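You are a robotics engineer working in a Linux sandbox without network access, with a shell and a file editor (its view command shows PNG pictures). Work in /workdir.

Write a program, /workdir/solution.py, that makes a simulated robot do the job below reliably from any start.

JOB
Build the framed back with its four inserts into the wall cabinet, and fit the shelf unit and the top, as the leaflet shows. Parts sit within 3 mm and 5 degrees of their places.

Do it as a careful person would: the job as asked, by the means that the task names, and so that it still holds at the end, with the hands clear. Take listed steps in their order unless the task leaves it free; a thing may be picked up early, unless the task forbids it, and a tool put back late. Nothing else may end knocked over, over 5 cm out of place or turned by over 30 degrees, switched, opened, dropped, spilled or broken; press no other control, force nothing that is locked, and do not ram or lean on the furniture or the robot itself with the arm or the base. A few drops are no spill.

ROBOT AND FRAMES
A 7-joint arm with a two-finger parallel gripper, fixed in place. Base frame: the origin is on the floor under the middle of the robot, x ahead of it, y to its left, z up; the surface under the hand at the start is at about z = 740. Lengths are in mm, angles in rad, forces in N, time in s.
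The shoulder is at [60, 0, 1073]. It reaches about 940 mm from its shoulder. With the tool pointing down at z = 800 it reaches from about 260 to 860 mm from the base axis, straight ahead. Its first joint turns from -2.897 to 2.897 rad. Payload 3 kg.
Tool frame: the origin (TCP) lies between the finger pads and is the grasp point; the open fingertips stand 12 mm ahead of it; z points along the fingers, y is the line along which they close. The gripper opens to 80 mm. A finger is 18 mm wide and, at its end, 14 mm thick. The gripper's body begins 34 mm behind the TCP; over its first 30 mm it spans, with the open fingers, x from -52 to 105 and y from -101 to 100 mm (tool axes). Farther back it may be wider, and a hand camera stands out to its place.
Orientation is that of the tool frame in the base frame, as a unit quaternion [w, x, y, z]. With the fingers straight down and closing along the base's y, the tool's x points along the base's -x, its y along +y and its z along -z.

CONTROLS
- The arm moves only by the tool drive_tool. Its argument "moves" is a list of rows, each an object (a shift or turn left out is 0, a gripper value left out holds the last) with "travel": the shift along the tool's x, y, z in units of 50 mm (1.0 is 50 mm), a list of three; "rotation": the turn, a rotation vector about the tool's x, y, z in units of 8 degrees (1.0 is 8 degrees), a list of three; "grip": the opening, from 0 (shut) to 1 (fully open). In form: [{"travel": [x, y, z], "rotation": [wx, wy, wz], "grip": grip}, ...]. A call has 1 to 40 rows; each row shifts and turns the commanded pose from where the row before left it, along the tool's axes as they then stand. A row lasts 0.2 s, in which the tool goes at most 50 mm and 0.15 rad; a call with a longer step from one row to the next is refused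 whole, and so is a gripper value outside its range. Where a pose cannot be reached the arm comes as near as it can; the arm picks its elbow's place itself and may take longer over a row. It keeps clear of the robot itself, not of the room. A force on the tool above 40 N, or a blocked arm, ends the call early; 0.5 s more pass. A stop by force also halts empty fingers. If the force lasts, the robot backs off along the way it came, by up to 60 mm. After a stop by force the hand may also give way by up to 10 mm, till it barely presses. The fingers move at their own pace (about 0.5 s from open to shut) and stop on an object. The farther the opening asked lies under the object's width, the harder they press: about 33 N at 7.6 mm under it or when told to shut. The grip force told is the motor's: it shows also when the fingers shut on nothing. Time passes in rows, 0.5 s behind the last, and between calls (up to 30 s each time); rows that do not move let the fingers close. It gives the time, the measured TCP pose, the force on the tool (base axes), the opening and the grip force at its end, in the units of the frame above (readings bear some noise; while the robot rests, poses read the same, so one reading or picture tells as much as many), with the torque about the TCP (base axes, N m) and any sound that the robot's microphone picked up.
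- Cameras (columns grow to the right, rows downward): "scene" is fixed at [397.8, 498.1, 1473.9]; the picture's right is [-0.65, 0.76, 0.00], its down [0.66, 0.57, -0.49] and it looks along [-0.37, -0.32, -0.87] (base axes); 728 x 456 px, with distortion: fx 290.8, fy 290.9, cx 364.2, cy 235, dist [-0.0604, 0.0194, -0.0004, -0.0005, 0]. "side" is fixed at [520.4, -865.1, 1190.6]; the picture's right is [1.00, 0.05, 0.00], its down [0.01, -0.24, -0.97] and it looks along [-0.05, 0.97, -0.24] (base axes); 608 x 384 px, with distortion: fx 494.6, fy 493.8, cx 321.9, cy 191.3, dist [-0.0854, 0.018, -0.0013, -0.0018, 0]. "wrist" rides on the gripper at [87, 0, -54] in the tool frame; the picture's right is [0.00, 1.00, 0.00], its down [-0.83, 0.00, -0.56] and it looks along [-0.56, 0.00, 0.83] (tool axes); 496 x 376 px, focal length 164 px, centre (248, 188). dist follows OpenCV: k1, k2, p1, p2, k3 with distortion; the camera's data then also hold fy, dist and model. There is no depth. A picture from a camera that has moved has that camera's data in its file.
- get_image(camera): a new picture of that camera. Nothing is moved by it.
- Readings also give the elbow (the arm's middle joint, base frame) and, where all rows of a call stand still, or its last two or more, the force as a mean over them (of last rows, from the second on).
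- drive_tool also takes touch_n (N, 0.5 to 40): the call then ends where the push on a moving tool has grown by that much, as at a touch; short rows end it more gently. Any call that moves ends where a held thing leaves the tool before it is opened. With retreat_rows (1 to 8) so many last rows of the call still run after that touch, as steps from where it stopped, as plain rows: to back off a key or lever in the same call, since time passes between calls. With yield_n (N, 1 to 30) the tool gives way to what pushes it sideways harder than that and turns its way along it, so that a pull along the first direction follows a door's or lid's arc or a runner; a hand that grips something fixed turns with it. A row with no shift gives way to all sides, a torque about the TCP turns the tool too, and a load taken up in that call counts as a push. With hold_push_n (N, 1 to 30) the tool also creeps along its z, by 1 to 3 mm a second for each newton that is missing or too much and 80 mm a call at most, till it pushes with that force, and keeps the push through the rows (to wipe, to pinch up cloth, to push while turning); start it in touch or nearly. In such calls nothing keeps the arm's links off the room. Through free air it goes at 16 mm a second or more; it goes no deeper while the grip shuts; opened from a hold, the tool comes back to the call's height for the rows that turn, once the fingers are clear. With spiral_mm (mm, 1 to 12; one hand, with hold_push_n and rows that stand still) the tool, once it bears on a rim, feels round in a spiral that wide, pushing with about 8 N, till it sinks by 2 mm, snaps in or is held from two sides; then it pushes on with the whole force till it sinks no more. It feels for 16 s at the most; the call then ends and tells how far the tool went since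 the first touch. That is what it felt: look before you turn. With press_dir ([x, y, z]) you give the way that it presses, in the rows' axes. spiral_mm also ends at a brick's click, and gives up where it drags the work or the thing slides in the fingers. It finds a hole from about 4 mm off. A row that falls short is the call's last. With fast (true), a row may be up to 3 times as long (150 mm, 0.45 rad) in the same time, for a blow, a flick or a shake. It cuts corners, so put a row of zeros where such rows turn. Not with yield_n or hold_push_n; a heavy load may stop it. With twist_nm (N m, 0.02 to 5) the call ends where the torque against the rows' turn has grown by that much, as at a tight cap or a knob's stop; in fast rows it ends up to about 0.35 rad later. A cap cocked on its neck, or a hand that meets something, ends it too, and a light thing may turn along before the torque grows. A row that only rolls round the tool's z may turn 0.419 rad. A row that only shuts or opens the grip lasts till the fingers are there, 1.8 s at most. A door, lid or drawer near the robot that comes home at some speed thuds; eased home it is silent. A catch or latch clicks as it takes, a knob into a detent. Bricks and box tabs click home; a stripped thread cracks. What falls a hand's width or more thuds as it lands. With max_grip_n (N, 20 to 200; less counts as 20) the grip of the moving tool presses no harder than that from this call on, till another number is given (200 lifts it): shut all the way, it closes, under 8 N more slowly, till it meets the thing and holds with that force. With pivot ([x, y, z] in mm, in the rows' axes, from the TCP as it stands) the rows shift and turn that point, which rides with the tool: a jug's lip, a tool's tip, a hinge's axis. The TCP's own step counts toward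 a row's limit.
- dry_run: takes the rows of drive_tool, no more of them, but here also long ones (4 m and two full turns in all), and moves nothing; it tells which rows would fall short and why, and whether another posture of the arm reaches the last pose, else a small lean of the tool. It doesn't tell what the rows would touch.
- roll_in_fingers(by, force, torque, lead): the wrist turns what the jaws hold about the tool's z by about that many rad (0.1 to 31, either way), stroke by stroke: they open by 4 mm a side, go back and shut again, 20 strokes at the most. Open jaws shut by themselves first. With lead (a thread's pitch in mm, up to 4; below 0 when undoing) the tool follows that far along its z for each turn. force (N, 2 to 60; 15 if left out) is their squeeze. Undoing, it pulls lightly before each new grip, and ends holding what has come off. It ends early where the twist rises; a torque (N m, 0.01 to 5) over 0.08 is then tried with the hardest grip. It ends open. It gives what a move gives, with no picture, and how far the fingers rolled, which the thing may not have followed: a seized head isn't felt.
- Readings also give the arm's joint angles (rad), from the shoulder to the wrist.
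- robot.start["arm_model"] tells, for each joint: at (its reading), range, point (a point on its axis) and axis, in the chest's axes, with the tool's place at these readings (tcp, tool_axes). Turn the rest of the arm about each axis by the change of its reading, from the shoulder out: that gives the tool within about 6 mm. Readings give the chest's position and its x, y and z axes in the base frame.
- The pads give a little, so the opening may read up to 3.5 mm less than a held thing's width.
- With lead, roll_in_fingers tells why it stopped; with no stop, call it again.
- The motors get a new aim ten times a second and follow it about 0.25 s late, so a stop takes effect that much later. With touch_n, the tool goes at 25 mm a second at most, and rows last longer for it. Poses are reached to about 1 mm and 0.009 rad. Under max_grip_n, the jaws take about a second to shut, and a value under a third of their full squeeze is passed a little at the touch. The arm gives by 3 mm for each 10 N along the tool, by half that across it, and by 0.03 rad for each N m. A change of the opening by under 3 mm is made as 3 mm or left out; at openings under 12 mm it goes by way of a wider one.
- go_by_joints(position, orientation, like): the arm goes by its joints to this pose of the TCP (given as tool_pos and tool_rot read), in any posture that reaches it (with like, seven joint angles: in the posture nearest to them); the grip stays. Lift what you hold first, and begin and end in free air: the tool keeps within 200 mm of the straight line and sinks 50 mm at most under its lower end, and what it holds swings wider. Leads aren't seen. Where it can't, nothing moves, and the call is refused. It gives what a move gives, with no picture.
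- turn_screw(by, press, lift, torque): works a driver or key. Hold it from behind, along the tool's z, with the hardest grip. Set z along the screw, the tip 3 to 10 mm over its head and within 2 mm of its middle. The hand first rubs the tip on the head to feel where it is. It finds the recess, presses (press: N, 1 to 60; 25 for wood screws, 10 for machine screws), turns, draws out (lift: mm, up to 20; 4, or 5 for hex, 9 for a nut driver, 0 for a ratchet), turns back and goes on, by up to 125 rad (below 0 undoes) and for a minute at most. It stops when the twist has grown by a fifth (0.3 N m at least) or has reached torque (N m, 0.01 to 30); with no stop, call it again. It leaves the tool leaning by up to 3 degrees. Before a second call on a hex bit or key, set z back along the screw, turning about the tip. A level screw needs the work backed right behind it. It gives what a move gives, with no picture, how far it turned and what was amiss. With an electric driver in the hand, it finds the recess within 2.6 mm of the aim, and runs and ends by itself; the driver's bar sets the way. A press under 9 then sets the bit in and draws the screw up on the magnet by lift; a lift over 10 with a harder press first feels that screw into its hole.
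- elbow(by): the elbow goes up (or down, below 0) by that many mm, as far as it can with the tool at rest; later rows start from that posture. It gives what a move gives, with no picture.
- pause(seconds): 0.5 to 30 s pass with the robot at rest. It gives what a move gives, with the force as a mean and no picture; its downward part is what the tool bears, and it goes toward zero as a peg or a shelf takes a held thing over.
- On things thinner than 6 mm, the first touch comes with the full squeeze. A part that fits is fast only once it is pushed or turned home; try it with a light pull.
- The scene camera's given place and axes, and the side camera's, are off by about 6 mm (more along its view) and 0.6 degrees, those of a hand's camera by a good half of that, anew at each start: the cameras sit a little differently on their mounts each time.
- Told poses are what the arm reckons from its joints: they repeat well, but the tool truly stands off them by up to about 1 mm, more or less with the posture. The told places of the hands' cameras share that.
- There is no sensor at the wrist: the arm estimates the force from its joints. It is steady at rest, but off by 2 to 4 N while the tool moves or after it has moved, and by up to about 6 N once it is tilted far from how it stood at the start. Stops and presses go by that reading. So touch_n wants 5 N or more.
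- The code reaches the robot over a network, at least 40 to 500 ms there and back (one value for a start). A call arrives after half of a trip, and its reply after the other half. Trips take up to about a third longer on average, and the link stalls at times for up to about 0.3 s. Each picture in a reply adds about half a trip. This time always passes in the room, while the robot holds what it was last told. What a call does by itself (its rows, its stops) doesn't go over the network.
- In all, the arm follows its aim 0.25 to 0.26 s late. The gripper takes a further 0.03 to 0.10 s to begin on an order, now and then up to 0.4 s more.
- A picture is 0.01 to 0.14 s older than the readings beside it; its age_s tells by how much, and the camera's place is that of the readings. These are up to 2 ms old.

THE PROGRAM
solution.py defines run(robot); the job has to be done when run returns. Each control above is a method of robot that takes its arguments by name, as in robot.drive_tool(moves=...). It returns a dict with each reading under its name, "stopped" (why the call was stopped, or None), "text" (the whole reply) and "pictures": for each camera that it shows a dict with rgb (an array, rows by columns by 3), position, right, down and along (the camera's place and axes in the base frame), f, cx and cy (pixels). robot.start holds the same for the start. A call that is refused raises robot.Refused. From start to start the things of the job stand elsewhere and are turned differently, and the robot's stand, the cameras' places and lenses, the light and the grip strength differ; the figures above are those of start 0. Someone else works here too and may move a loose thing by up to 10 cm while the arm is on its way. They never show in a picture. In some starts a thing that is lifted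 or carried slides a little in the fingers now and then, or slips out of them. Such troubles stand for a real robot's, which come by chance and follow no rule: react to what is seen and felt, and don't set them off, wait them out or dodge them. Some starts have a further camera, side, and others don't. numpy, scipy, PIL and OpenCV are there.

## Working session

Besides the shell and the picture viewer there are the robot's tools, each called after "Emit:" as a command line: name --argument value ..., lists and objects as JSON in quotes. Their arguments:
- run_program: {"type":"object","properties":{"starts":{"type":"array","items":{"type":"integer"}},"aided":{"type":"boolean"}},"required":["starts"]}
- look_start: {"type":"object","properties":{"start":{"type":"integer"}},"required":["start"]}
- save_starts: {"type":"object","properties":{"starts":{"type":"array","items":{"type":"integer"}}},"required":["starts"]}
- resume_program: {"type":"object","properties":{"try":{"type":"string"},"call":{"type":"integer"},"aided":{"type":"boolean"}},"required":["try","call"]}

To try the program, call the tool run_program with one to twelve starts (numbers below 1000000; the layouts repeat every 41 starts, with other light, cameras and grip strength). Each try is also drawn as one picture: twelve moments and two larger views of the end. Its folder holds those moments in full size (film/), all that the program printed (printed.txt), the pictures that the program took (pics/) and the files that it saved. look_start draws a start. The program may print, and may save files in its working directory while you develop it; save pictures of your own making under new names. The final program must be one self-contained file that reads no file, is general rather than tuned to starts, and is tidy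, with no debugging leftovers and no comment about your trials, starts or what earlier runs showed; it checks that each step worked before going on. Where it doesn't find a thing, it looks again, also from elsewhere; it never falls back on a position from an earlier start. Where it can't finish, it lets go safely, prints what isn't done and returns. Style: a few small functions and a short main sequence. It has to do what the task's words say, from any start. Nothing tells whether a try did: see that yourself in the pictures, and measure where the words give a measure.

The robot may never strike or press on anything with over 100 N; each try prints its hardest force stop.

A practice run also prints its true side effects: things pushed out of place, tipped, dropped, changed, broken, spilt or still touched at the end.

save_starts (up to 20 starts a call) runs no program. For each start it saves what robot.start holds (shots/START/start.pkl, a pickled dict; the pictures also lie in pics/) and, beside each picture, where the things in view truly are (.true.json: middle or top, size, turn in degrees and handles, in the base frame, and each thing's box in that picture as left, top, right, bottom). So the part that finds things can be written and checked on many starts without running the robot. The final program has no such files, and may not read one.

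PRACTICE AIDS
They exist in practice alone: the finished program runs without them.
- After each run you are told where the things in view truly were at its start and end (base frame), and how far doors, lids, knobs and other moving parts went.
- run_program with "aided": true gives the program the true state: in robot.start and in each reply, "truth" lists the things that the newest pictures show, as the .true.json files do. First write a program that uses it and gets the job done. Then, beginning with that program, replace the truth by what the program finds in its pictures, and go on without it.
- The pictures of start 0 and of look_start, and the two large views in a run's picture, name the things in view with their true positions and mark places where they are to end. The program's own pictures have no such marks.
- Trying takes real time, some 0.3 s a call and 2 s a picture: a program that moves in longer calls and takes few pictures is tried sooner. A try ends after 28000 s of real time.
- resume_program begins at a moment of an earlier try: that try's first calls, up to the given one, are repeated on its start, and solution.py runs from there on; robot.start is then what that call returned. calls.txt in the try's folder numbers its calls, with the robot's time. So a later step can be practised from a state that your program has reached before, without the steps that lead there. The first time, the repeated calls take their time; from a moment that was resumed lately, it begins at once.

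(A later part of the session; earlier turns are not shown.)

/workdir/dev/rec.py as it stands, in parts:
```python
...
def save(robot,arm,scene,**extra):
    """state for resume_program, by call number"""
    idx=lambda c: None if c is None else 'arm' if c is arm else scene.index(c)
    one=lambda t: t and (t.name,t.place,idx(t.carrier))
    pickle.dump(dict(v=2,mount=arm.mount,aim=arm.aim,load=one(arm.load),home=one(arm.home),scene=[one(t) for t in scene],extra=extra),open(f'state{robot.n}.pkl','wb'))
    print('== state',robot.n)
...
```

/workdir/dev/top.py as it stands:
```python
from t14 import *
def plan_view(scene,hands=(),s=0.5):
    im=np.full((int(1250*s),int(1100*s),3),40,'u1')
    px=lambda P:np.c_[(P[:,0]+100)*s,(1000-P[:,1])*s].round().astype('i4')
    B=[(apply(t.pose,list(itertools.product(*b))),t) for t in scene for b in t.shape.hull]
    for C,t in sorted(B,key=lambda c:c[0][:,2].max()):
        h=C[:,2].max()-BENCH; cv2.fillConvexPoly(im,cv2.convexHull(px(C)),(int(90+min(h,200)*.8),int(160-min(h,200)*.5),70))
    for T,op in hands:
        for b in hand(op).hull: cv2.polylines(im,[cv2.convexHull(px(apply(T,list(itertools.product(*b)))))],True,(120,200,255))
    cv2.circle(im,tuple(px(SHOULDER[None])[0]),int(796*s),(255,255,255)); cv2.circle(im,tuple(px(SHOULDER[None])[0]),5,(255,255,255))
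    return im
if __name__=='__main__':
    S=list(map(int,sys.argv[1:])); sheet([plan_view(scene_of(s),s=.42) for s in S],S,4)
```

```bash
cd /workdir && cat src/a_geometry.py | sed -n 1,199p; cat dev/t93.py; cat dev/t95.py; cat dev/t92.py
```

```text
"""Assemble the wall cabinet: framed back with four inserts, shelf unit and top.

Every part is found and measured in the wrist camera's pictures by fitting the edges of a box model.
Lengths are in mm, angles in degrees (joints in rad).
"""
import collections
import contextlib
import functools
import itertools

import cv2
import numpy as np
from numpy.linalg import inv, norm
from scipy.optimize import least_squares
from scipy.spatial import cKDTree
from scipy.spatial.transform import Rotation

BENCH = 740.0


class Trouble(Exception):
    """A step did not work."""


class Unreachable(Trouble):
    """The robot refuses a posture."""


class Dropped(Trouble):
    """The load has left the fingers."""


# ---------------------------------------------------------------- geometry

def pose(x=0, y=0, z=0, rx=0, ry=0, rz=0):
    """Transform from a shift and a rotation vector."""
    T = np.eye(4)
    T[:3, :3] = cv2.Rodrigues(np.radians([float(rx), ry, rz]))[0]
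    T[:3, 3] = x, y, z
    return T


def offset(A, B):
    """Shift and rotation vector that lead from A to B, in A's axes."""
    T = inv(A) @ B
    return np.r_[T[:3, 3], Rotation.from_matrix(T[:3, :3]).as_rotvec(degrees=True)]


def raised(place, height):
    return pose(z=height) @ place


def apply(T, points):
    return np.asarray(points) @ T[:3, :3].T + T[:3, 3]


LIES = pose(), pose(rx=180), pose(ry=90), pose(ry=-90), pose(rx=90), pose(rx=-90)     # upright, overturned, on end, flat


def lie(place):
    """The number of the way to lie that a pose is nearest to; 0 is upright."""
    return int(np.argmax([turn[2, :3] @ place[2, :3] for turn in LIES]))


def resting(shape, turn):
    """The pose of a shape that is turned so and rests on the level z = 0, with its middle over the origin."""
    return pose(*-apply(turn, shape.middle)[:2], -apply(turn, shape.points)[:, 2].min()) @ turn


def distance(points, boxes):
    """Distance of each point from the nearest box, negative inside."""
    out = np.maximum(boxes[:, :, 0] - points[..., None, :], points[..., None, :] - boxes[:, :, 1])
    return (norm(np.maximum(out, 0), axis=-1) + np.minimum(out.max(-1), 0)).min(-1)


def carve(box, hole):
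    """The boxes that remain of a box when a hole is cut out."""
    if (np.minimum(box[:, 1], hole[:, 1]) <= np.maximum(box[:, 0], hole[:, 0])).any():
        return [box]
    pieces, rest = [], box.copy()
    for axis, end in itertools.product((2, 1, 0), (0, 1)):
        if rest[axis, 0] < hole[axis, end] < rest[axis, 1]:
            pieces.append(rest.copy())
            pieces[-1][axis, 1 - end] = rest[axis, end] = hole[axis, end]
    return pieces


class Shape:
    """Boxes (x0, x1, y0, y1, z0, z1) less holes, with sample points on the outer edges; round pins have none."""

    def __init__(self, add, cut=(), pins=(), step=2.0):
        self.hull = self.boxes = np.sort(np.reshape(add, (-1, 3, 2)).astype(float))
        for hole in np.sort(np.reshape(cut, (-1, 3, 2))):
            self.boxes = np.array([piece for box in self.boxes for piece in carve(box, hole)])
        self.low, self.high = self.hull[:, :, 0].min(0), self.hull[:, :, 1].max(0)
        self.middle, self.radius = (self.low + self.high) / 2, norm(self.high - self.low) / 2
        found = []
        for axis in range(3):
            ticks = [np.unique(self.boxes[:, k]) for k in range(3)]
            ticks[axis] = np.concatenate([np.linspace(a, b, 2 * int(np.ceil((b - a) / step)) + 1)[1::2]
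                                          for a, b in zip(ticks[axis], ticks[axis][1:])])
            order = np.roll(range(3), 2 - axis)
            lines = np.stack(np.meshgrid(*ticks, indexing="ij"), -1).transpose(*order, 3).reshape(-1, len(ticks[axis]), 3)
            quadrants = np.insert([[1, 1], [1, -1], [-1, 1], [-1, -1]], axis, 0, axis=1)
            for line in lines:
                solid = distance(line[:, None] + 0.01 * quadrants, self.boxes) < 0
                on = solid.sum(1) == 1
                found.append(np.c_[line, -(solid @ quadrants), [[axis, len(found)]] * len(line)][on])
        found = np.concatenate(found)
        self.points, self.outward = found[:, :3], found[:, 3:6]
        self.axis, self.edge = found[:, 6:].astype(int).T
        self.boxes = np.r_[self.boxes, np.sort(np.reshape(pins, (-1, 3, 2)))]


def mirrored(*boxes):
    return [b for x0, x1, *rest in boxes for b in ((x0, x1, *rest), (-x1, -x0, *rest))]


CARCASS = Shape([(-160, 160, -60, 60, 0, 14)] + mirrored((140, 154, -52.6, 54, 14, 205)),
                [(-146.6, 146.6, -52.6, -39.4, 7, 205), (-5.8, 5.8, -34.7, 47, 10, 14), (128.2, 140, -34.7, 47, 10, 14)],
                mirrored((144, 150, -21, -15, 205, 213), (144, 150, 29, 35, 205, 213)))
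BOTTOM_RAIL = Shape([(-146, 146, -6, 6, 0, 30)], [(-140.6, 140.6, -2.6, 2.6, 24, 30), (-7.5, 7.5, -2.6, 2.6, 19, 24)])
TOP_RAIL = Shape([(-146, 146, -6, 6, 0, 30)], [(-140.6, 140.6, -2.6, 2.6, 0, 6)])
MID_RAIL = Shape([(-117.5, 117.5, -6, 6, 0, 28), (-123.5, 123.5, -2, 2, 6, 22)],
                 [(-117.5, 117.5, -2.6, 2.6, 0, 6), (-117.5, 117.5, -2.6, 2.6, 22, 28), (-7.5, 7.5, -2.6, 2.6, 17, 22)])
STILE = Shape([(-14, 14, -6, 6, 11, 155), (-6, 8, -2, 2, 0, 166)], [(-14, -7, -2.6, 2.6, 11, 155)])
MUNTIN = Shape([(-13, 13, -6, 6, 11, 69), (-7, 7, -2, 2, 0, 80)], mirrored((7, 13, -2.6, 2.6, 11, 69)))
INSERT = Shape([(-57.5, 57.5, -2, 2, 0, 69)])
SHELF = Shape([(-72, -62, -40, 40, 0, 96), (62, 72, -40, 40, 0, 72), (-62, 62, -40, 40, 66, 72), (-62, 62, -40, 40, 33, 39)])
TOP = Shape([(-160, 160, -60, 60, 0, 12), (-110, 110, -52, -40, 12, 38)])
POST_RACK = Shape([(-22, 22, -97, 97, 0, 16)],
                  [(x - 7.6, x + 7.6, y - 2.6, y + 2.6, 5, 16) for x, y in ((0, -81), (0, -27), (-1, 27), (1, 81))])
INSERT_RACK = Shape([(-66.7, 66.7, -86.2, 86.2, 0, 15)], [(-58.1, 58.1, y - 2.6, y + 2.6, 3, 15) for y in (-75, -25, 25, 75)])
SCRAP = Shape([(-57.5, 57.5, -34.5, 34.5, 0, 4)])
LEAFLET = Shape([(-211, 211, 0, 3, 0, 300)], step=15)
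# As seen from the post rack, which is screwed to the bench: the scrap tray with the chest of drawers, and the bench's dark top.
FURNITURE = Shape([(720, 826, -88, 70, 0, 24), (-570, -88, -900, -194, 0, 144)], step=15)
BENCH_TOP = Shape([(-245, 815, -122, 530, -1, 0)], step=50)
NAMES = {CARCASS: "carcass", BOTTOM_RAIL: "bottom rail", TOP_RAIL: "top rail", MID_RAIL: "middle rail", STILE: "stile",
         MUNTIN: "muntin", INSERT: "insert", SHELF: "shelf unit", TOP: "top", POST_RACK: "post rack",
         INSERT_RACK: "insert rack", SCRAP: "split insert", LEAFLET: "leaflet", FURNITURE: "furniture"}
RAILS = BOTTOM_RAIL, MID_RAIL, TOP_RAIL
POSTS = STILE, MUNTIN
FLAT = *POSTS, INSERT
CHERRY = INSERT, SCRAP                                      # of red wood
SYMMETRIC = *RAILS, MUNTIN, INSERT, INSERT_RACK, SCRAP      # the same when turned round
REVERSIBLE = *FLAT, MID_RAIL                                # the same when overturned


@functools.cache
def fingers(opening):
    """The two fingers, in the tool frame."""
    return Shape([(-w, w, side * opening / 2, side * (opening / 2 + t), z0, z1) for side in (1, -1)
                  for w, t, z0, z1 in ((9, 15, -6, 12), (10.5, 21, -20, -6), (10.5, 27, -34, -20))], step=50)


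@functools.cache
def hand(opening):
    """The fingers with the gripper's body and its camera."""
    body = [(-22, 22, -102, 102, -50, -34), (-32, 32, -102, 102, -100, -50), (-53, -25, -25, 25, -98, -45),
            (70, 112, -16, 16, -82, -42), (30, 80, -6, 6, -105, -60)]
    return Shape([*fingers(opening).hull.reshape(-1, 6), *body], step=6)


class Thing:
    """A shape with a place in the room or, if it has a carrier (a rack, the carcass, the arm), on that."""

    def __init__(self, shape, place=None, carrier=None):
        self.shape, self.place, self.carrier = shape, place, carrier

    @property
    def pose(self):
        return self.carrier.pose @ self.place if self.carrier else self.place

    @pose.setter
    def pose(self, value):
        self.place = inv(self.carrier.pose) @ value if self.carrier else value

    @property
    def middle(self):
        return apply(self.pose, self.shape.middle)

    @property
    def name(self):
        return NAMES.get(self.shape)


def without(part, scene):
    return [thing for thing in scene if thing is not part]


def first(shape, scene):
    return next((thing for thing in scene if thing.shape is shape), None)


def riders(carrier, scene):
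    return [thing for thing in scene if thing.carrier is carrier]


"""overlay of the load's model at each observe of a step: RUN STEP 'range' cols x0 x1"""
from rp import *
def capture(run,step,n1=10**6):
    L=open(f'/workdir/runs/{run}/log.txt').read().split('\n'); i=next(i for i,l in enumerate(L) if l.startswith(f'STEP {step} '))
    n0=int(L[i-1].split()[-1]); r=Fake(run,n0,n1); arm=Arm(r); scene=rec.restore(arm,f'/workdir/runs/{run}/state{n0}.pkl')[0]
    out=[]; o0,i0=sol.observe,sol.install
    def obs(arm,seat,scene,*e,**k):
        before=arm.load.place; v=o0(arm,seat,scene,*e,**k)
        out.append(dict(n=r.n,view=v,load=Thing(arm.load.shape,arm.load.pose),place=arm.load.place,before=before,scene=[Thing(t.shape,t.pose) for t in scene],seat=Thing(seat.shape,seat.pose),earlier=e,k=k)); return v
    def inst(*a): i0(*a); raise End
    sol.observe,sol.install=obs,inst
    with contextlib.redirect_stdout(io.StringIO()):
        try: build(arm,FRAME+FILLING,scene)
        except (End,Trouble): pass
    sol.observe,sol.install=o0,i0
    return out
if __name__=='__main__':
    run,step,which=sys.argv[1],int(sys.argv[2]),eval(sys.argv[3]); C=capture(run,step); ims=[];lab=[]
    for k in which:
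        c=C[k]; box=(222,60,274,310); z=5
        a=draw(c['view'],[],z=z,box=box); b=draw(c['view'],[c['load']]+[t for t in c['scene'] if t.shape in (*POSTS,) ],c['scene']+[c['load']],z=z,box=box)
        ims+= [a,b] if len(sys.argv)>4 else [b]; lab+=[c['n']]*(1+(len(sys.argv)>4))
    sheet(ims,lab,len(ims))
from t93 import *
def wire(v,things,z,box,cols):
    im=cv2.resize(v.image.clip(0,255).astype('u1'),None,fx=z,fy=z,interpolation=cv2.INTER_CUBIC)
    for t,col in zip(things,cols):
        P=apply(t.pose,t.shape.points+0.03*t.shape.outward); ok=v.unhidden(P,things)
        for p in v.pixels(apply(inv(v.camera),P[ok])): cv2.circle(im,(int((p[0]+.5)*z*16-8),int((p[1]+.5)*z*16-8)),12,col,-1,cv2.LINE_AA,4)
    return im[box[1]*z:box[3]*z,box[0]*z:box[2]*z]
run,step,which=sys.argv[1],int(sys.argv[2]),eval(sys.argv[3]); C=capture(run,step); ims=[];lab=[]
for k in which:
    c=C[k]; box=(232,225,272,330); z=7; T=[c['load']]+[t for t in c['scene'] if t.shape in (STILE,CARCASS)]
    ims+=[wire(c['view'],[],z,box,[]),wire(c['view'],T,z,box,[(0,255,255),(255,0,0),(0,255,0),(0,255,0)])]; lab+=[c['n']]*2
sheet(ims,lab,6)
from dv import *
run=sys.argv[1]; step=int(sys.argv[2]); which=eval(sys.argv[3]); cols=int(sys.argv[4]); sc_=float(sys.argv[5])
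a,sc=state(run); vs=views_of(run,a.mount,True); ids=step_pics(run,step); print(len(ids),ids)
ids=[ids[k] for k in which if k<len(ids)]
sheet([vs[i].image.astype('u1')[:330] for i in ids],ids,cols,scale=sc_)
```

```bash
cd /workdir && cat src/b_vision.py; cat src/c_arm.py
```

```text
# ---------------------------------------------------------------- vision

MOUNT = pose(86.6, 0, -54) @ pose(ry=-34.21) @ pose(rz=90)
FREE_ROWS = 298                     # the gripper's body hides the rows below
RESTING = (3, 3, 0.7, 0.15, 0.15, 1.5)      # how far off a guess may be, for a thing that stands on the bench
TUMBLED = (4, 4, 4, 6, 6, 3), (2, 2, 2, 3, 3, 1)      # and, in two rounds, for one that lies anyhow


class View:
    """A wrist picture, with the tool's pose and the camera's mount on it."""

    def __init__(self, picture, position, opening, mount):
        self.image = picture["rgb"].astype("f4")
        red, green = np.log(self.image[..., 0] + 25), np.log(self.image[..., 1] + 25)
        self.lightness, self.redness = (red + green) / 2, 2.5 * (red - green)
        self.f, self.centre = picture["f"], np.array([picture["cx"], picture["cy"]]) - 0.5
        axes = Rotation.from_matrix(np.transpose([picture[k] for k in ("right", "down", "along")])).as_matrix()
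        self.tool = pose(*position)
        self.tool[:3, :3] = axes @ MOUNT[:3, :3].T
        self.mount = mount
        self.free = np.zeros(self.lightness.shape, bool)
        self.free[5:FREE_ROWS, 5:-5] = True
        self.free &= ~self.cover([Thing(fingers(round(opening)), self.tool)], 3)

    def cover(self, things, margin=0):
        """The pixels in which the view shows any of some things, and those within a margin of them."""
        mask = np.zeros(self.lightness.shape, "u1")
        for thing in things:
            for box in thing.shape.hull:
                points = apply(inv(self.camera) @ thing.pose, list(itertools.product(*np.linspace(*box.T, 4).T)))
                if len(points := points[points[:, 2] > 10]):
                    cv2.fillConvexPoly(mask, cv2.convexHull(self.pixels(points).round().astype("i4")), 1)
        return cv2.dilate(mask, np.ones((2 * margin + 1,) * 2, "u1")) > 0

    @property
    def camera(self):
        return self.tool @ self.mount

    def pixels(self, points):
        return (self.centre + self.f * points[..., :2] / np.maximum(points[..., 2:], 1)).astype("f4")

    def frames(self, points):
        """Whether points, given in the camera's frame, fall within the picture and clear of the fingers."""
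        u = self.pixels(points).clip(0, np.array(self.free.shape[::-1]) - 1).astype(int)
        return (points[..., 2] > 15) & self.free[u[..., 1], u[..., 0]]

    def brightness(self, grid, red=False):
        """Log brightness, or redness, at a grid of points, and a weight that tells how well each is seen."""
        points = apply(inv(self.camera), grid)
        level = cv2.remap(self.redness if red else self.lightness, self.pixels(points), None, cv2.INTER_LINEAR)
        return level, self.frames(points) * 300 / (norm(points, axis=2) + 100)

    def unhidden(self, points, things):
        """Whether no thing stands between the camera and each point."""
        free = np.ones(len(points), bool)
        for thing in things:
            back = inv(thing.pose)
            eye = apply(back, self.camera[:3, 3])
            times = (thing.shape.boxes - eye[:, None]) / (apply(back, points[free]) - eye + 1e-9)[:, None, :, None]
            enter, leave = times.min(3).max(2), times.max(3).min(2)
            free[free] = ~((enter < leave) & (enter < 1) & (leave > 0)).any(1)
        return free


class Edges:
    """The samples of a thing's edges that a view shows, and how they move in it as the thing moves in a frame."""

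    def __init__(self, view, thing, scene, frame):
        shape, to_camera = thing.shape, inv(view.camera) @ thing.pose
        points = apply(to_camera, shape.points)
        stride = 1 + int(np.median(norm(points, axis=1)) / 170)
        i = np.flatnonzero(view.frames(points))[::stride]
        screens = [thing] + without(thing, scene)
        i = i[view.unhidden(apply(thing.pose, shape.points[i] + 0.03 * shape.outward[i]), screens)]
        self.view, self.edge, self.pixels, points = view, shape.edge[i], view.pixels(points[i]), points[i]
        along = view.pixels(points + to_camera[:3, :3].T[shape.axis[i]]) - self.pixels
        length = norm(along, axis=1) + 1e-9
        self.normal = along[:, ::-1] * (1, -1) / length[:, None]
        self.worth = np.minimum(length * stride / 1.5, 1)
        a, b = cKDTree(self.pixels).query_pairs(3, output_type="ndarray").T
        crowded = abs(((self.pixels[a] - self.pixels[b]) * self.normal[a]).sum(1)) > 0.25
        self.worth[np.r_[a[crowded], b[crowded]]] *= 0.15
        depth, to_frame = points[:, 2:], inv(frame) @ view.camera
        slope = view.f / depth * np.c_[self.normal, -(self.normal * points[:, :2] / depth).sum(1)]
        outward = shape.outward[i] @ thing.pose[:3, :3].T
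        self.darker = np.sign((slope @ view.camera[:2, :3].T * outward[:, :2]).sum(1)) * (abs(outward[:, 2]) > 0.5)
        slope = slope @ to_frame[:3, :3].T
        self.jacobian = np.c_[slope, np.radians(np.cross(apply(to_frame, points), slope))]

    def steps(self, reach):
        """Size and contrast of the picture's steps along each normal, every half pixel up to reach + 0.5.

        A level face is brighter than what lies beside it, so a step the other way counts for less.
        """
        across, profile = np.arange(-reach - 1, reach + 1.1, 0.5)[:, None] * self.normal[:, None], 0
        for side in (-1.2, 0, 1.2):
            at = ((self.pixels + side * self.normal[:, ::-1] * (1, -1))[:, None] + across).astype("f4")
            profile = profile + cv2.remap(self.view.image, at[..., 0], at[..., 1], cv2.INTER_CUBIC) / 3
        change = profile[:, 2:] - profile[:, :-2]
        size = norm(change, axis=2)
        wrong_way = change.sum(2) * self.darker[:, None] > 0
        return size, size / (norm(profile[:, 1:-1], axis=2) + 50) * np.where(wrong_way, 0.35, 1)

    def errors(self, tolerance=0.4, reach=2):
        """How far along each normal the nearest clear step lies, its weight, and how far it confirms the sample."""
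        size, contrast = self.steps(reach)
        at = np.arange(-reach, reach + 0.1, 0.5)
        contrast = contrast[:, 1:-1] * (size[:, 1:-1] >= size[:, :-2]) * (size[:, 1:-1] > size[:, 2:])
        row, k = np.arange(len(size)), (contrast * np.exp(-2 * (at / reach) ** 2)).argmax(1)
        before, peak, after = size[row, k], size[row, k + 1], size[row, k + 2]
        error = at[k] + (0.25 * (before - after) / np.minimum(before - 2 * peak + after, -1e-6)).clip(-0.5, 0.5)
        distinct = (contrast[row, k] / 0.08 - 0.25).clip(0, 1)
        variance = 0.25 ** 2 + 0.1 ** 2 * np.bincount(self.edge, self.worth * distinct)[self.edge]
        weight = self.worth * distinct ** 2 / variance / (1 + (error / tolerance) ** 2) ** 2
        return error, weight, self.worth * distinct / (1 + (error / 0.7) ** 4)


def in_sight(thing, views, scene):
    """Whether some views should show a good part of a thing's edges."""
    return sum(Edges(view, thing, scene, np.eye(4)).worth.sum() for view in views) > 60


def vote(sets, sigma):
    """The shift, of about sigma at most, that lays the most edge samples on steps in the pictures."""
    jacobian, worth = np.concatenate([e.jacobian for e in sets]), np.concatenate([e.worth for e in sets])
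    reach = int(min(24, 2.5 * norm(jacobian * sigma, axis=1).max())) + 1
    table = np.concatenate([e.steps(reach)[1] for e in sets])
    table = worth[:, None] * table / (table + 0.15)
    table[:, (0, -1)] = 0
    rows, dice = np.arange(len(table))[::1 + len(table) // 500], np.random.default_rng(0)
    best = np.zeros((1, 6))
    for spread, count in ((1, 3000), (0.3, 30), (0.1, 30), (0.04, 20)):
        tries = np.r_[best, np.repeat(best, count, 0) + spread * dice.normal(size=(len(best) * count, 6))]
        cells = (2 * (tries * sigma) @ jacobian[rows].T + 2 * reach + 1.5).astype(int).clip(0, table.shape[1] - 1)
        merit = table[rows, cells].sum(1) * (1 - 0.004 * np.square(tries).sum(1))
        best = tries[np.argsort(-merit)[:30]]
    return best[0] * sigma


def fit(thing, views, scene, sigma=RESTING, frame=None, carried=()):
    """Move a thing's model onto its edges in the views; sigma tells how far off it may be along the frame's axes.

    The edges of things that it carries may help. Returns the share of the visible edges that the pictures confirm.
    """
    start, shift, score, prior = thing.pose, np.zeros(6), 0, np.diag(1 / np.square(sigma))
    frame = pose(*thing.middle) if frame is None else frame
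    for turn in range(5):
        sets = [e for view in views for t in (thing, *carried) if len((e := Edges(view, t, scene, frame)).edge)]
        if not sets:
            return 0
        if turn == 0:
            shift = vote(sets, np.array(sigma))
        else:
            jacobian = np.concatenate([e.jacobian for e in sets])
            error, weight, confirmed = np.hstack([e.errors(1.6 / turn) for e in sets])
            shift += np.linalg.solve(prior + jacobian.T * weight @ jacobian, jacobian.T @ (weight * error) - prior @ shift)
            score = confirmed.sum() / (3 + sum(e.worth.sum() for e in sets))
        thing.pose = frame @ pose(*shift) @ inv(frame) @ start
    return score


def slipped(load, views, scene, slide, pivot):
    """Place in the hand of a flat part that may have slid down or pivoted, by at most so much.

    It is seen edge-on, so only its cross edges tell; the upper ones decide, as no background can mimic them.
    """
    shape, view, pads = load.shape, views[-1], pose(*inv(load.place)[:3, 3])
    i = (shape.axis == 1) & (abs(shape.points[:, 1]) < 5.2) & (shape.points[:, 0] * load.place[0, 0] > -20)
    i[i] = view.unhidden(apply(load.pose, shape.points[i] + 0.03 * shape.outward[i]), [load])
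    upper = shape.points[i, 2] > shape.middle[2]
    if upper.all() or not upper.any():
        return load.place
    slips = np.array(list(itertools.product(np.arange(-slide, 0.8, 0.25), np.arange(-pivot, pivot + 0.1, 0.2))))
    places = load.place @ pads @ np.array([pose(z=z, ry=turn) for z, turn in slips]) @ inv(pads)
    points = shape.points[i] @ places[:, :3, :3].transpose(0, 2, 1) + places[:, None, :3, 3]
    u, evidence = view.pixels(apply(inv(view.mount), points)), 1
    for image in (cv2.blur(np.log(v.image + 20), (3, 1)) for v in views):
        fine = cv2.filter2D(image, -1, np.array([-1, -1, -1, 5, 6, 0, -6, -5, 1, 1, 1])[:, None] / 12)
        step = norm(cv2.remap(fine, u, None, cv2.INTER_CUBIC), axis=2)
        evidence = np.minimum(evidence, step / (step + 0.15))
    clear = view.unhidden(apply(view.tool, points).reshape(-1, 3) - (0, 0, 4), scene).reshape(points.shape[:2])
    evidence = np.where(clear & (u[..., 1] < FREE_ROWS + 8), evidence, 0.25)
    top, bottom = evidence[:, upper].mean(1), evidence[:, ~upper].mean(1)
    merit = top + bottom / 2 - abs(slips) @ (0.003, 0.008)
    best, still = merit.argmax(), (abs(slips) <= (0.5, 0.3)).all(1)
    gain = top[best] - top[still].max()
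    print("   slip", slips[best], "%.2f %.2f %+.2f" % (top[best], bottom[best], gain))
    return places[best] if gain > 0.12 else load.place


def brightness_slopes(views, corner, size, cell, height, red):
    """Which way it grows brighter on a level plane: as the views agree, and by the darkest that any of them shows."""
    def slope(level, scale):
        level = cv2.GaussianBlur(level, (0, 0), 0.7)
        both = np.array([cv2.Sobel(level, -1, 1, 0), cv2.Sobel(level, -1, 0, 1)])
        return both / (norm(both, axis=0) + scale)

    x, y = np.meshgrid(np.arange(size) * cell, np.arange(size) * cell)
    grid = np.dstack([x + corner[0], y + corner[1], np.full(x.shape, height)])
    total, count, darkest = 0, 0.3, np.float32(6)
    for view in views:
        level, weight = view.brightness(grid, red)
        total, count = total + weight * slope(level, 0.3), count + weight
        darkest = np.where(weight > 0, np.minimum(darkest, level), darkest)
    return (total / count + slope(darkest, 1) * (count > 0.9)) / 2


def outline(shape, rest):
    """Points on the rims of the faces that look up as the shape lies, and their directions into these faces."""
    faces = shape.outward[:, :, None] * rest[:3, :3].T
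    upper = faces[np.arange(len(faces)), faces[:, :, 2].argmax(1)]
    sideways = faces.sum(1) - upper
    beside = shape.points + 0.1 * sideways @ rest[:3, :3]
    above = shape.points[:, None] + np.outer(np.arange(2, 80, 4), rest[2, :3])
    keep = np.flatnonzero((upper[:, 2] > 0.4) & (distance(beside, shape.hull) > 0.05)
                          & (distance(above, shape.hull).min(1) > 0))
    edges = [keep[shape.edge[keep] == edge] for edge in np.unique(shape.edge[keep])]
    keep = np.concatenate([e[np.linspace(0, len(e) - 1, int(1.5 * len(e) ** 0.5) + 1).astype(int)] for e in edges])
    return apply(rest, shape.points[keep]), -sideways[keep, :2] / norm(sideways[keep, :2], axis=1, keepdims=True)


def candidates(shape, rest, views, centre, radius):
    """Likely poses of a shape that lies as in rest, but shifted and turned: where its outline fits the views."""
    rest = pose(*-apply(rest, shape.middle)[:2]) @ rest
    points, inward = outline(shape, rest)
    cell = 5.0 if shape.radius > 220 else 3.0
    margin, size = int(shape.radius / cell) + 2, int(2 * radius / cell) + 1
    corner = np.asarray(centre[:2]) - radius
    heights, level = np.unique(2 * (points[:, 2] / 2).round(), return_inverse=True)
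    slopes = [brightness_slopes(views, corner - margin * cell, size + 2 * margin, cell, h, shape in CHERRY) for h in heights]
    best, best_yaw = np.zeros((2, size, size), "i2")
    for yaw in range(0, 360, 2):
        turn = pose(rz=yaw)[:2, :2].T
        spots = (points[:, :2] @ turn / cell).round().astype(int) + margin
        maps, total = {}, np.zeros_like(best)
        for (x, y), k, way in zip(spots, level, inward @ turn):
            key = (k, *way.round(2))
            if key not in maps:
                maps[key] = (100 * np.tensordot(way, slopes[k], 1)).astype("i2")
            total += maps[key][y:y + size, x:x + size]
        best_yaw[total > best] = yaw
        best = np.maximum(best, total)
    for _ in range(7):
        _, peak, _, (x, y) = cv2.minMaxLoc(best)
        place = pose(*corner + cell * np.array([x, y]), rz=best_yaw[y, x])
        footprint = cv2.convexHull(((apply(place, points)[:, :2] - corner) / cell).round().astype("i4"))
        cv2.polylines(cv2.fillConvexPoly(best, footprint, 0), [footprint], True, 0, 3)
        yield peak / 100 / len(points), place @ rest


def traces(view, shape, scene):
    """For each pixel: 1 where it has a shape's colour, 0 where something else explains that, and down to -1 where it has not."""
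    bench = view.cover([Thing(BENCH_TOP, first(FURNITURE, scene).pose)])
    level, middle, spread = (view.redness, 0.58, 0.12) if shape in CHERRY else (view.redness + view.lightness, 0.5, 0.25)
    colour = ((level - np.median(level[bench & view.free & ~view.cover(scene, 3)]) - middle) / spread).clip(-1, 1)
    alike = [thing for thing in scene if shape not in CHERRY or thing.shape in (*CHERRY, FURNITURE, LEAFLET)]
    weight = np.where(colour > 0, bench & ~view.cover(alike, 2), np.where(view.cover(scene), 0.3, 1))
    return (colour * weight * view.free).astype("f4")


class Silhouettes:
    """How well the silhouette of a shape covers its traces in some views, whichever way it lies."""

    def __init__(self, shape, views, scene):
        self.shape, self.dice = shape, np.random.default_rng(0)
        self.tables = [(view, traces(view, shape, scene)) for view in views]
        points = self.dice.uniform(shape.low - 0.5, shape.high + 0.5, (40000, 3))
        points = points[abs(distance(points, shape.hull)) < 0.5][:300]
        self.normals = 100 * (distance(points[:, None] + 0.01 * np.eye(3), shape.hull) - distance(points, shape.hull)[:, None])
        self.points = points - shape.middle

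    def overlap(self, middles, turns, unknown=0):
        """The traces that the shape covers in each of many poses, and the whole area that it covers."""
        covered = area = 0
        for view, table in self.tables:
            at, axes = apply(inv(view.camera), middles), view.camera[:3, :3].T @ turns
            facing = (-(at / norm(at, axis=1, keepdims=True))[:, None] @ axes)[:, 0] @ self.normals.T
            found = cv2.remap(table, view.pixels(self.points @ axes.transpose(0, 2, 1) + at[:, None]), None, cv2.INTER_LINEAR)
            covered += (np.where(found, found, unknown) * facing.clip(0)).sum(1)
            area += facing.clip(0).sum(1)
        return covered, area

    def likeness(self, place):
        return 0.1 + 0.7 * np.divide(*self.overlap(apply(place, [self.shape.middle]), place[None, :3, :3], 0.3))[0]

    def search(self, centre, radius):
        """The poses near a point that cover the most, found by climbing from many random ones."""
        middles = self.dice.uniform((-radius, -radius, 0), (radius, radius, 90), (200, 300, 3)) + (*centre[:2], BENCH)
        hits = sum(cv2.remap(table, view.pixels(apply(inv(view.camera), middles)), None, 0) for view, table in self.tables)
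        middles = middles.reshape(-1, 3)[np.argsort(-hits.ravel())[:2000], None]
        turns = Rotation.random(2000, self.dice).as_matrix()[:, None]
        arms = np.sqrt(np.square(self.points).sum(1).mean() - np.square(self.points).mean(0))
        for count, step in zip(np.geomspace(200, 10, 24).astype(int), np.geomspace(9, 0.7, 24)):
            middles[..., 2] = np.maximum(middles[..., 2], BENCH - (turns[:, :, 2] @ self.points.T).min(2))
            merit = self.overlap(middles.reshape(-1, 3), turns.reshape(-1, 3, 3))[0].reshape(len(middles), -1)
            chains = np.argsort(-merit.max(1))[:count]
            middles, turns = middles[chains, merit[chains].argmax(1), None], turns[chains, merit[chains].argmax(1), None]
            moves = step * self.dice.normal(size=(count, 14, 6)) * self.dice.uniform(size=(count, 14, 1)) * (np.arange(14) > 0)[:, None]
            middles = middles + moves[..., :3]
            turns = turns @ Rotation.from_rotvec(moves[..., 3:].reshape(-1, 3) / arms).as_matrix().reshape(count, 14, 3, 3)
        return [pose(*middle, *Rotation.from_matrix(turn).as_rotvec(degrees=True)) @ pose(*-self.shape.middle)
                for middle, turn in zip(middles[:, 0], turns[:, 0])]


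# ---------------------------------------------------------------- arm

DOWN = pose(ry=180)                 # fingers down, camera looking along +x
SHOULDER = np.array([60.0, 0.0, 1073.0])
LINKS = [pose(rx=twist) @ pose(x=a, z=d) for a, d, twist in
         ((0, 0, 0), (0, 0, -90), (0, 316, 90), (82.5, 0, 90), (-82.5, 384, -90), (0, 0, 90), (88, 0, 90))]
FLANGE = pose(z=207, rz=135)
JOINT_SIGN = np.array([1, 1, 1, -1, 1, -1, 1])
JOINT_ZERO = np.array([0, 0, 0, 0, 0, np.pi, np.pi / 4])
JOINT_LOW = np.array([-2.85, -1.71, -2.85, 0.6, -2.85, -0.56, -3.63])
JOINT_HIGH = np.array([2.78, 1.71, 2.85, 3.02, 2.85, 3.11, 2.06])
ARM_BALLS = {3: [(0, 0, 0, 75), (-82, 95, 0, 62)],
             4: [(0, 0, -260, 62), (0, 0, -220, 62), (0, 50, -180, 52), (0, 75, -140, 42), (0, 85, -100, 42),
                 (0, 85, -55, 45), (0, 70, 0, 62), (0, 0, 0, 55)],
             5: [(45, 0, 0, 55), (88, 35, 0, 48), (88, -15, 0, 48)],
             6: [(0, 0, 70, 46), (0, 0, 95, 46), (35, 35, 82, 35), (52, 52, 85, 28)]}


def link_poses(joints):
    """The frames of the seven links and, last, of the tool."""
    frames, T = [], pose(*SHOULDER)
    for link, angle in zip(LINKS, joints * JOINT_SIGN + JOINT_ZERO):
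        c, s = np.cos(angle), np.sin(angle)
        T = T @ link @ np.array([[c, -s, 0, 0], [s, c, 0, 0], [0, 0, 1, 0], [0, 0, 0, 1]])
        frames.append(T)
    return np.array(frames + [T @ FLANGE])


def solve(tool, joints):
    """The joint angles nearest to the given ones that put the tool there, or None; the elbow must not go far back."""
    for _ in range(25):
        frames = link_poses(joints)
        at = frames[-1]
        error = np.r_[(tool - at)[:3, 3] / 300, cv2.Rodrigues(tool[:3, :3] @ at[:3, :3].T)[0].ravel()]
        if abs(error).max() < 2e-4:
            return joints if frames[3, 0, 3] > -45 else None
        axes = frames[:7, :3, 2] * JOINT_SIGN[:, None]
        J = np.c_[np.cross(axes, at[:3, 3] - frames[:7, :3, 3]) / 300, axes].T
        step = J.T @ np.linalg.solve(J @ J.T + 1e-4 * np.eye(6), error)
        joints = np.clip(joints + step * min(1, 0.5 / abs(step).max()), JOINT_LOW, JOINT_HIGH)
    return None


def bearing(point):
    return np.degrees(np.arctan2(point[1] - SHOULDER[1], point[0] - SHOULDER[0]))


def postures(tool, swivels=(0, 0.6, -0.6, 1.2, -1.2)):
    """Joint angles for a tool pose: with the elbow up, then with it more and more to the side."""
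    wrist = apply(tool, (0, 0, -207))
    span, shoulder = norm(wrist - SHOULDER), apply(inv(tool), SHOULDER)
    for swivel in swivels if np.hypot(shoulder[2] + 207, norm(shoulder[:2]) - 88) < 717 else ():
        lean = (span - 480) / 350
        seed = np.array([np.radians(bearing(wrist)) - swivel * (0.8 - 0.4 * lean), lean + 0.2 * abs(swivel), swivel,
                         2.4 - 1.4 * lean, 0, 1, 0])
        seed[6] = (np.radians(offset(link_poses(seed)[-1], tool)[5]) + 3.93) % (2 * np.pi) - 3.93
        joints = solve(tool, np.clip(seed, JOINT_LOW, JOINT_HIGH))
        if joints is not None:
            yield joints


def between(start, end, step, turn):
    """Poses along the straight way from start to end, at most step and turn apart."""
    way = offset(start, end)
    count = int(max(norm(way[:3]) / step, norm(way[3:]) / turn)) + 1
    return [start @ pose(*way * k / count) for k in range(1, count + 1)]


def gap(a, b, limit=40):
    """Distance between two things, as far as it is under the limit."""
    least = limit
    for one, other in ((a, b), (b, a)):
        points = apply(inv(other.pose) @ one.pose, one.shape.points)
        near = ((points > other.shape.low - least) & (points < other.shape.high + least)).all(1)
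        least = distance(points[near], other.shape.boxes).min(initial=least)
    return least


def hand_room(tool, opening, scene, load=None):
    """How near the hand and its load come to the bench or a thing."""
    moving = [Thing(hand(round(opening)), tool)] + ([Thing(load.shape, tool @ load.place)] if load else [])
    least = min(40, *(apply(m.pose, m.shape.points)[:, 2].min() - BENCH for m in moving))
    for mover, thing in itertools.product(moving, scene):
        if least > -5 and norm(mover.middle - thing.middle) < mover.shape.radius + thing.shape.radius + least:
            least = gap(mover, thing, least)
    return least


def arm_room(joints, scene):
    """How near the arm's links come to the bench or a thing."""
    frames = link_poses(joints)
    centres = np.concatenate([apply(frames[k], np.array(balls)[:, :3]) for k, balls in ARM_BALLS.items()])
    radii = np.concatenate(list(ARM_BALLS.values()))[:, 3]
    distances = [centres[:, 2] - BENCH] + [distance(apply(inv(t.pose), centres), t.shape.hull) for t in scene]
    return (distances - radii).min()


class Arm:
    """The robot's controls in terms of poses: pose is where the tool is, aim where it was told to be."""

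    def __init__(self, robot):
        self.robot, self.mount, self.lag = robot, MOUNT.copy(), np.zeros(3)
        self.load = self.home = None
        self.read(robot.start)
        self.aim = self.pose

    def read(self, reply):
        self.joints, self.opening = np.array(reply["joint angles"]), reply["gripper_width"]
        self.pose = pose(*reply["tool_pos"])
        self.pose[:3, :3] = Rotation.from_quat(reply["tool_rot"], scalar_first=True).as_matrix()
        if self.load and self.opening < 1.5:
            self.aim = self.pose
            raise Dropped(f"the {self.load.name} slipped out of the fingers")
        return reply["stopped"]

    def look(self):
        self.read(self.robot.pause(seconds=0.5))
        picture = self.robot.get_image(camera="wrist")["pictures"]["wrist"]
        view = View(picture, self.pose[:3, 3], self.opening, self.mount)
        self.pose = view.tool
        return view

    def grip(self, opening):
        self.read(self.robot.drive_tool(moves=[{"grip": opening / 80}]))

    def slide(self, *targets, step=40, **options):
        """Go straight from target to target; returns why the arm stopped early, if it did."""
        way = [self.aim]
        for target in targets:
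            way += between(way[-1], target, step, min(6, 2 * step))
        rows = [{"travel": list(d[:3] / 50), "rotation": list(d[3:] / 8)} for d in map(offset, way, way[1:])]
        for k in range(0, len(rows), 40):
            if stopped := self.read(self.robot.drive_tool(moves=rows[k:k + 40], **options)):
                self.aim, self.lag = self.pose, np.zeros(3)
                return stopped
        self.aim = way[-1]
        return None

    def swing(self, joints):
        """Go to a posture by the joints, in shorter swings if the robot refuses a long one."""
        tool = link_poses(joints)[-1]
        turn = Rotation.from_matrix(tool[:3, :3]).as_quat(scalar_first=True)
        try:
            stopped = self.read(self.robot.go_by_joints(position=list(tool[:3, 3]), orientation=list(turn), like=list(joints)))
        except self.robot.Refused as refusal:
            if abs(joints - self.joints).max() < 0.8:
                raise Unreachable(f"the arm cannot go there: {refusal}") from None
            self.swing((self.joints + joints) / 2)
            return self.swing(joints)
        self.aim = self.pose if stopped else tool
        if stopped:
            raise Trouble(f"the arm was stopped: {stopped}")
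```

```bash
cd /workdir && ls runs/035_start278 | head -40; diff -q bak/src_run035 src; cat dev/rp.py; cat dev/dv.py; cd dev && python3 t92.py 035_start278 2 'range(0,12)' 4 0.8
```

```text
calls.pkl
calls.txt
film
film.png
log.txt
pics
printed.txt
solution.py
state112.pkl
state28.pkl
state394.pkl
state74.pkl
"""Replay a run's recorded replies from a saved state up to a call number; returns arm, scene."""
from top import *
sol.shift=shift
class End(BaseException): pass
class Fake:
    class Refused(Exception): pass
    def __init__(s,run,n0,n1):
        s.L=rec.load('/workdir/runs/'+run); s.n=n0; s.n1=n1
        s.start=next(r for _,_,r in s.L[n0::-1] if not isinstance(r,str) and 'tool_pos' in r)
    def __getattr__(s,name):
        def call(**kw):
            if s.n>=s.n1 or s.n+1>=len(s.L): raise End
            s.n+=1; nm,_,r=s.L[s.n]
            if nm!=name: print('replay diverges at',s.n,nm,name); raise End
            if isinstance(r,str): raise s.Refused(r)
            return r
        return call
def replay(run,n1,drop=None,quiet=True):
    fs=sorted(int(f.split('state')[-1][:-4]) for f in glob.glob(f'/workdir/runs/{run}/state*.pkl'))
    n0=max(n for n in fs[:-1] if n<n1); r=Fake(run,n0,n1); arm=Arm(r); scene=rec.restore(arm,f'/workdir/runs/{run}/state{n0}.pkl')[0]
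    fetch0=sol.fetch; todo=[drop] if drop else []
    def clumsy(arm,shape,seats,scene):
        seat=fetch0(arm,shape,seats,scene)
        if todo:
            todo.pop(); load,arm.load=arm.load,None
            for _ in range(3+(drop=='swing')): arm.read(r.drive_tool())
            arm.aim=arm.pose; arm.load=load; raise Dropped()
        return seat
    sol.fetch=clumsy
    with contextlib.redirect_stdout(io.StringIO() if quiet else sys.stdout):
        try: build(arm,FRAME+FILLING,scene)
        except End: pass
        except Trouble as t: print('trouble',t,file=sys.stderr); arm.tb=t.__traceback__
    sol.fetch=fetch0
    return arm,scene
def frame_of(tb,name):
    while tb:
        if tb.tb_frame.f_code.co_name==name: f=tb.tb_frame.f_locals
        tb=tb.tb_next
    return f
def keep(arm,scene,name,**extra):
    class R: n=0
    cwd=os.getcwd(); os.chdir('/workdir/tmp'); rec.save(R,arm,scene,joints=arm.joints,pose=arm.pose,opening=arm.opening,**extra); os.rename('state0.pkl',name+'.pkl'); os.chdir(cwd)
def back(name):
    a=A_(); sc,ex=rec.restore(a,f'/workdir/tmp/{name}.pkl'); a.__dict__.update(ex); return a,sc
def gym_replay(run,step,n1=10**6,quiet=True):
    """Replay one practice drop of a gym run; returns arm, scene (arm.tb = traceback of a Trouble)."""
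    L=open(f'/workdir/runs/{run}/log.txt').read().split('\n'); i=next(i for i,l in enumerate(L) if l.startswith(f'STEP {step} '))
    n0=int(L[i-1].split()[-1]); name=L[i].split(None,2)[2]; kind=next((l.split()[-1] for l in L[i:] if 'practice drop' in l),None)
    r=Fake(run,n0,n1); arm=Arm(r); scene=rec.restore(arm,f'/workdir/runs/{run}/state{n0}.pkl')[0]; only=[]; f0,c0=sol.fetch,sol.choose_part
    def clumsy(arm,shape,seats,scene):
        seat=f0(arm,shape,seats,scene)
        if not only:
            only.append(arm.load); load,arm.load=arm.load,None
            for _ in range(3+(kind=='swing')): arm.read(r.drive_tool())
            arm.aim=arm.pose; arm.load=load; raise Dropped()
        if in_cabinet(seat): raise End
        return seat
    sol.fetch=clumsy; sol.choose_part=lambda sh,se,sc:(only[0],choose_hold(only[0],se,without(only[0],sc),15)) if only else c0(sh,se,sc)
    shape,places=next(s for s in FRAME+FILLING if NAMES[s[0]].startswith(name))
    with contextlib.redirect_stdout(io.StringIO() if quiet else sys.stdout):
        try: install(arm,shape,open_seats(shape,places,scene),scene)
        except End as t: arm.tb=t.__traceback__
        except Trouble as t: print('trouble',t,file=sys.stderr); arm.tb=t.__traceback__
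    sol.fetch,sol.choose_part=f0,c0; arm.part=only[0] if only else None
    return arm,scene
import os; os.environ['OMP_NUM_THREADS']='1'; os.environ['OPENBLAS_NUM_THREADS']='1'
import sys; sys.path.insert(0,'/workdir/dev')
from sol import *
import sol, time, pickle, glob
from sheet import sheet, V
np.set_printoptions(suppress=True,precision=2,linewidth=170)
def pp(T): return np.r_[T[:3,3],Rotation.from_matrix(T[:3,:3]).as_euler('xyz',degrees=True)]
def draw(v,things,scene=None,z=2,box=None,col=(0,255,0)):
    im=cv2.resize(v.image.clip(0,255).astype('u1'),None,fx=z,fy=z,interpolation=cv2.INTER_CUBIC)
    for t in things:
        if t.pose is None: continue
        u=Edges(v,t,things if scene is None else scene,np.eye(4)).pixels
        for p in u: cv2.circle(im,(int((p[0]+.5)*z*16-8),int((p[1]+.5)*z*16-8)),8,col,-1,cv2.LINE_AA,4)
    return im[:310*z] if box is None else im[box[1]*z:box[3]*z,box[0]*z:box[2]*z]

import rec
def views_of(d,mount=None,idx=False):
    L=rec.load(glob.glob('/workdir/runs/'+d)[0]); out={}; mount=MOUNT.copy() if mount is None else mount
    for n,(name,kw,r) in enumerate(L):
        if isinstance(r,str): continue
        if name=='get_image' and kw['camera']=='wrist': out[n]=View(r['pictures']['wrist'],last['tool_pos'],last['gripper_width'],mount)
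        elif 'tool_pos' in r: last=r
    return out if idx else list(out.values())
def step_pics(run,step):
    """call numbers of the pictures in a step"""
    out=[];on=False
    for l in open(f'/workdir/runs/{run}/log.txt'):
        if l.startswith('STEP'): on=int(l.split()[1])==step
        if on and l.strip().endswith('picture'): out.append(int(l.split()[0][1:]))
    return out
class A_: 
    def __init__(s): s.mount=MOUNT.copy()
def state(run,n=None):
    fs=sorted(glob.glob(f'/workdir/runs/{run}/state*.pkl'),key=lambda f:int(f.split('state')[-1][:-4]))
    if n is not None: fs=[f for f in fs if int(f.split('state')[-1][:-4])<=n]
    a=A_(); sc,ex=rec.restore(a,fs[-1]); return a,sc
def pics(run,step,which=None):
    a,sc=state(run); vs=views_of(run,a.mount,True); ids=step_pics(run,step)
    return [vs[i] for i in (ids if which is None else [ids[k] for k in which])]
52 [116, 119, 127, 130, 133, 138, 144, 153, 162, 171, 180, 188, 196, 204, 210, 213, 216, 223, 231, 239, 247, 255, 263, 271, 279, 287, 291, 295, 298, 301, 304, 309, 313, 317, 321, 324, 335, 338, 346, 349, 352, 357, 365, 369, 372, 375, 378, 381, 384, 387, 390, 393]
```

View /workdir/tmp/a.png

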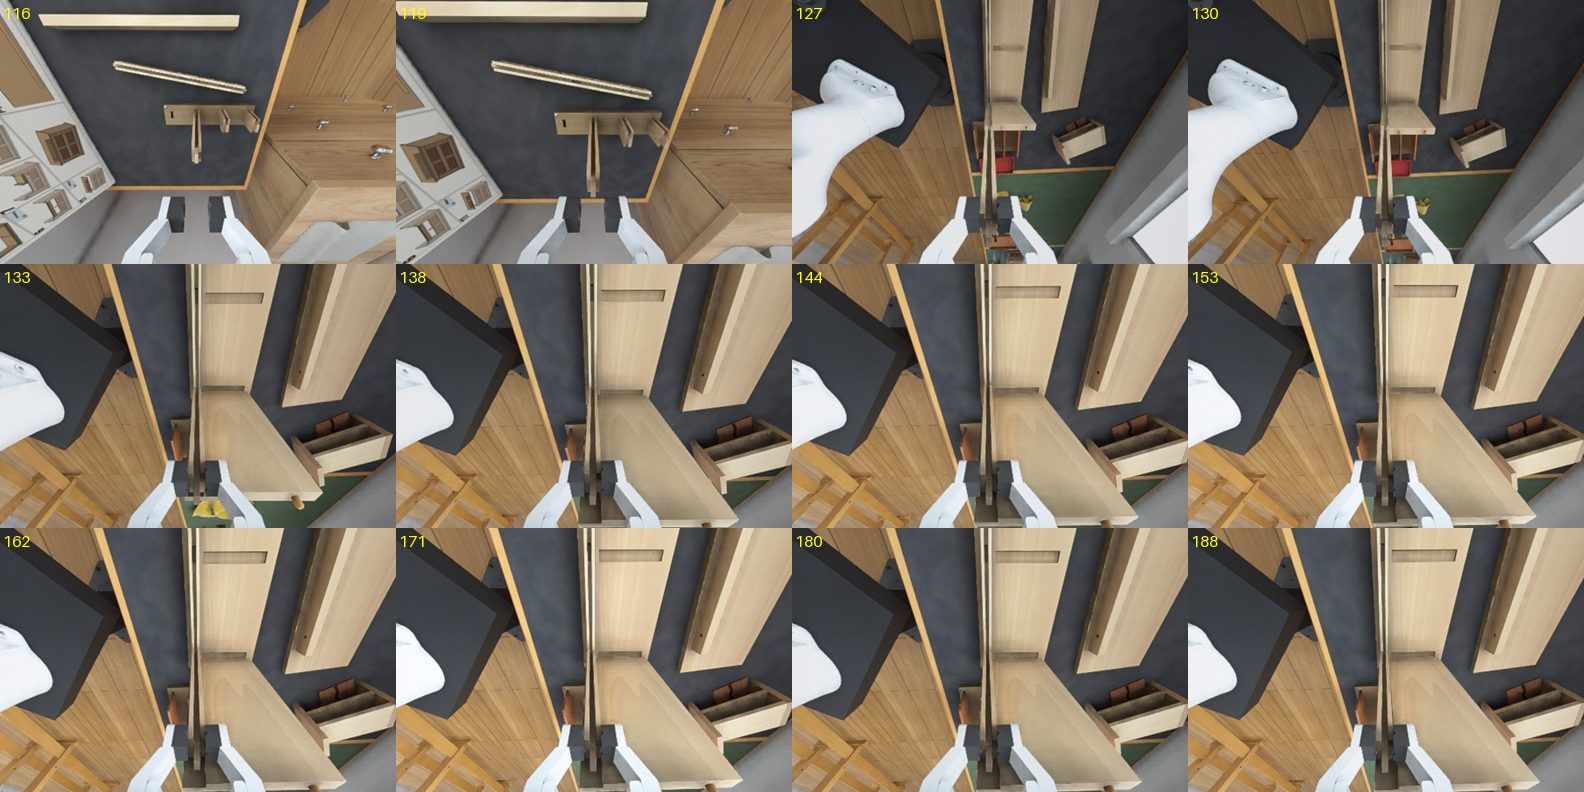

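```bash
cd /workdir && ls runs/035_start278/film; sed -n 130,145p runs/035_start278/log.txt | cut -c1-220; grep -n '^#13[0-9]\|^#14[0-4]\|  #13[0-9]\|  #14[0-4]' runs/035_start278/log.txt | cut -c1-200
```

```text
00_0s.png
01_23s.png
02_62s.png
03_86s.png
04_118s.png
05_148s.png
06_220s.png
07_288s.png
08_368s.png
09_457s.png
10_571s.png
11_696s.png
  #90 picture
  #91 drive t=151.3 p=[147.8, 456.6, 1122.3] F=[1.3, -1.2, -0.1] T=[0.0, -0.02, 0.08] w=12.2 
  #93 picture
   slip [ 0. -0.] 0.42 0.40 -0.00
   held [-0.   -0.3  -0.   -0.01  0.   -0.  ]
   fit carcass 0.87 [-0.23  0.37  0.18  0.   -0.    0.01] 0.87 [-0.23  0.39  0.2   0.    0.    0.02]
  #94 drive t=173.3 p=[147.9, 456.7, 934.5] F=[-0.3, -1.4, 1.3] T=[0.09, -0.1, 0.09] w=12.2 
  #96 picture
   slip [0.  0.4] 0.38 0.46 -0.00
   held [-0.    0.03 -0.   -0.01  0.   -0.  ]
   fit carcass 0.92 [-0.1   0.07  0.25  0.   -0.    0.01] 0.92 [-0.12  0.04  0.34  0.   -0.    0.  ]
  #97 drive t=178.2 p=[147.8, 456.4, 926.8] F=[-0.2, 0.2, -0.6] T=[-0.1, -0.11, 0.14] w=12.2 
   at [ 3.  0. 18.  0.  0.  0.] [ 3.07  0.37 17.91  0.08  0.23  0.09] 
  #98 drive t=179.4 p=[147.9, 456.6, 924.4] F=[0.7, -0.9, 0.6] T=[0.02, 0.04, 0.09] w=12.2 
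   at [ 3.  0. 15.  0.  0.  0.] [ 2.98  0.57 15.51  0.08  0.23  0.09] 
  #99 drive t=180.8 p=[147.2, 456.3, 915.7] F=[-0.4, -1.2, -1.2] T=[0.12, -0.2, 0.19] w=12.2 
189:  #130 picture
193:  #131 drive t=242.9 p=[304.8, 283.2, 948.4] F=[-0.4, 0.0, -1.3] T=[-0.1, -0.25, 0.19] w=11.4 
194:  #133 picture
198:  #134 drive t=247.8 p=[304.6, 283.2, 940.4] F=[3.7, -2.2, -1.7] T=[0.17, 0.33, 0.16] w=11.4 
200:  #135 drive t=249.0 p=[304.8, 283.4, 936.8] F=[0.1, -1.5, -1.5] T=[0.05, -0.05, 0.13] w=11.4 
202:  #136 drive t=250.6 p=[304.6, 283.4, 931.0] F=[2.2, -0.9, 3.6] T=[-0.05, 0.2, 0.09] w=11.4 
204:  #138 picture
208:  #139 drive t=253.4 p=[307.2, 280.6, 931.1] F=[-1.9, -2.0, 0.8] T=[-0.04, 0.05, 0.08] w=11.8 
210:  #140 drive t=254.7 p=[307.2, 280.6, 931.0] F=[0.4, -1.6, -0.6] T=[0.03, -0.04, -0.01] w=11.4 stopped in row 3: the force on the tool changed by as much a
212:  #141 drive t=258.1 p=[307.7, 280.8, 930.9] F=[-3.0, -0.3, 4.1] T=[-0.24, -0.17, 0.02] w=11.4 
213:  #142 drive t=259.4 p=[307.7, 280.7, 930.8] F=[-1.0, -1.5, 2.6] T=[0.03, -0.17, -0.04] w=11.8 stopped in row 4: the force on the tool changed by as much a
215:  #144 picture
```

```bash
cd /workdir && python3 -c "
from PIL import Image
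ims=[Image.open('runs/035_start278/film/'+n) for n in ('07_288s.png','08_368s.png','09_457s.png','10_571s.png')]
print([i.size for i in ims])
w,h=ims[0].size
o=Image.new('RGB',(2*w,2*h))
for k,i in enumerate(ims): o.paste(i,((k%2)*w,(k//2)*h))
o.save('tmp/a.png')
"
```

```text
[(640, 400), (640, 400), (640, 400), (640, 400)]
```

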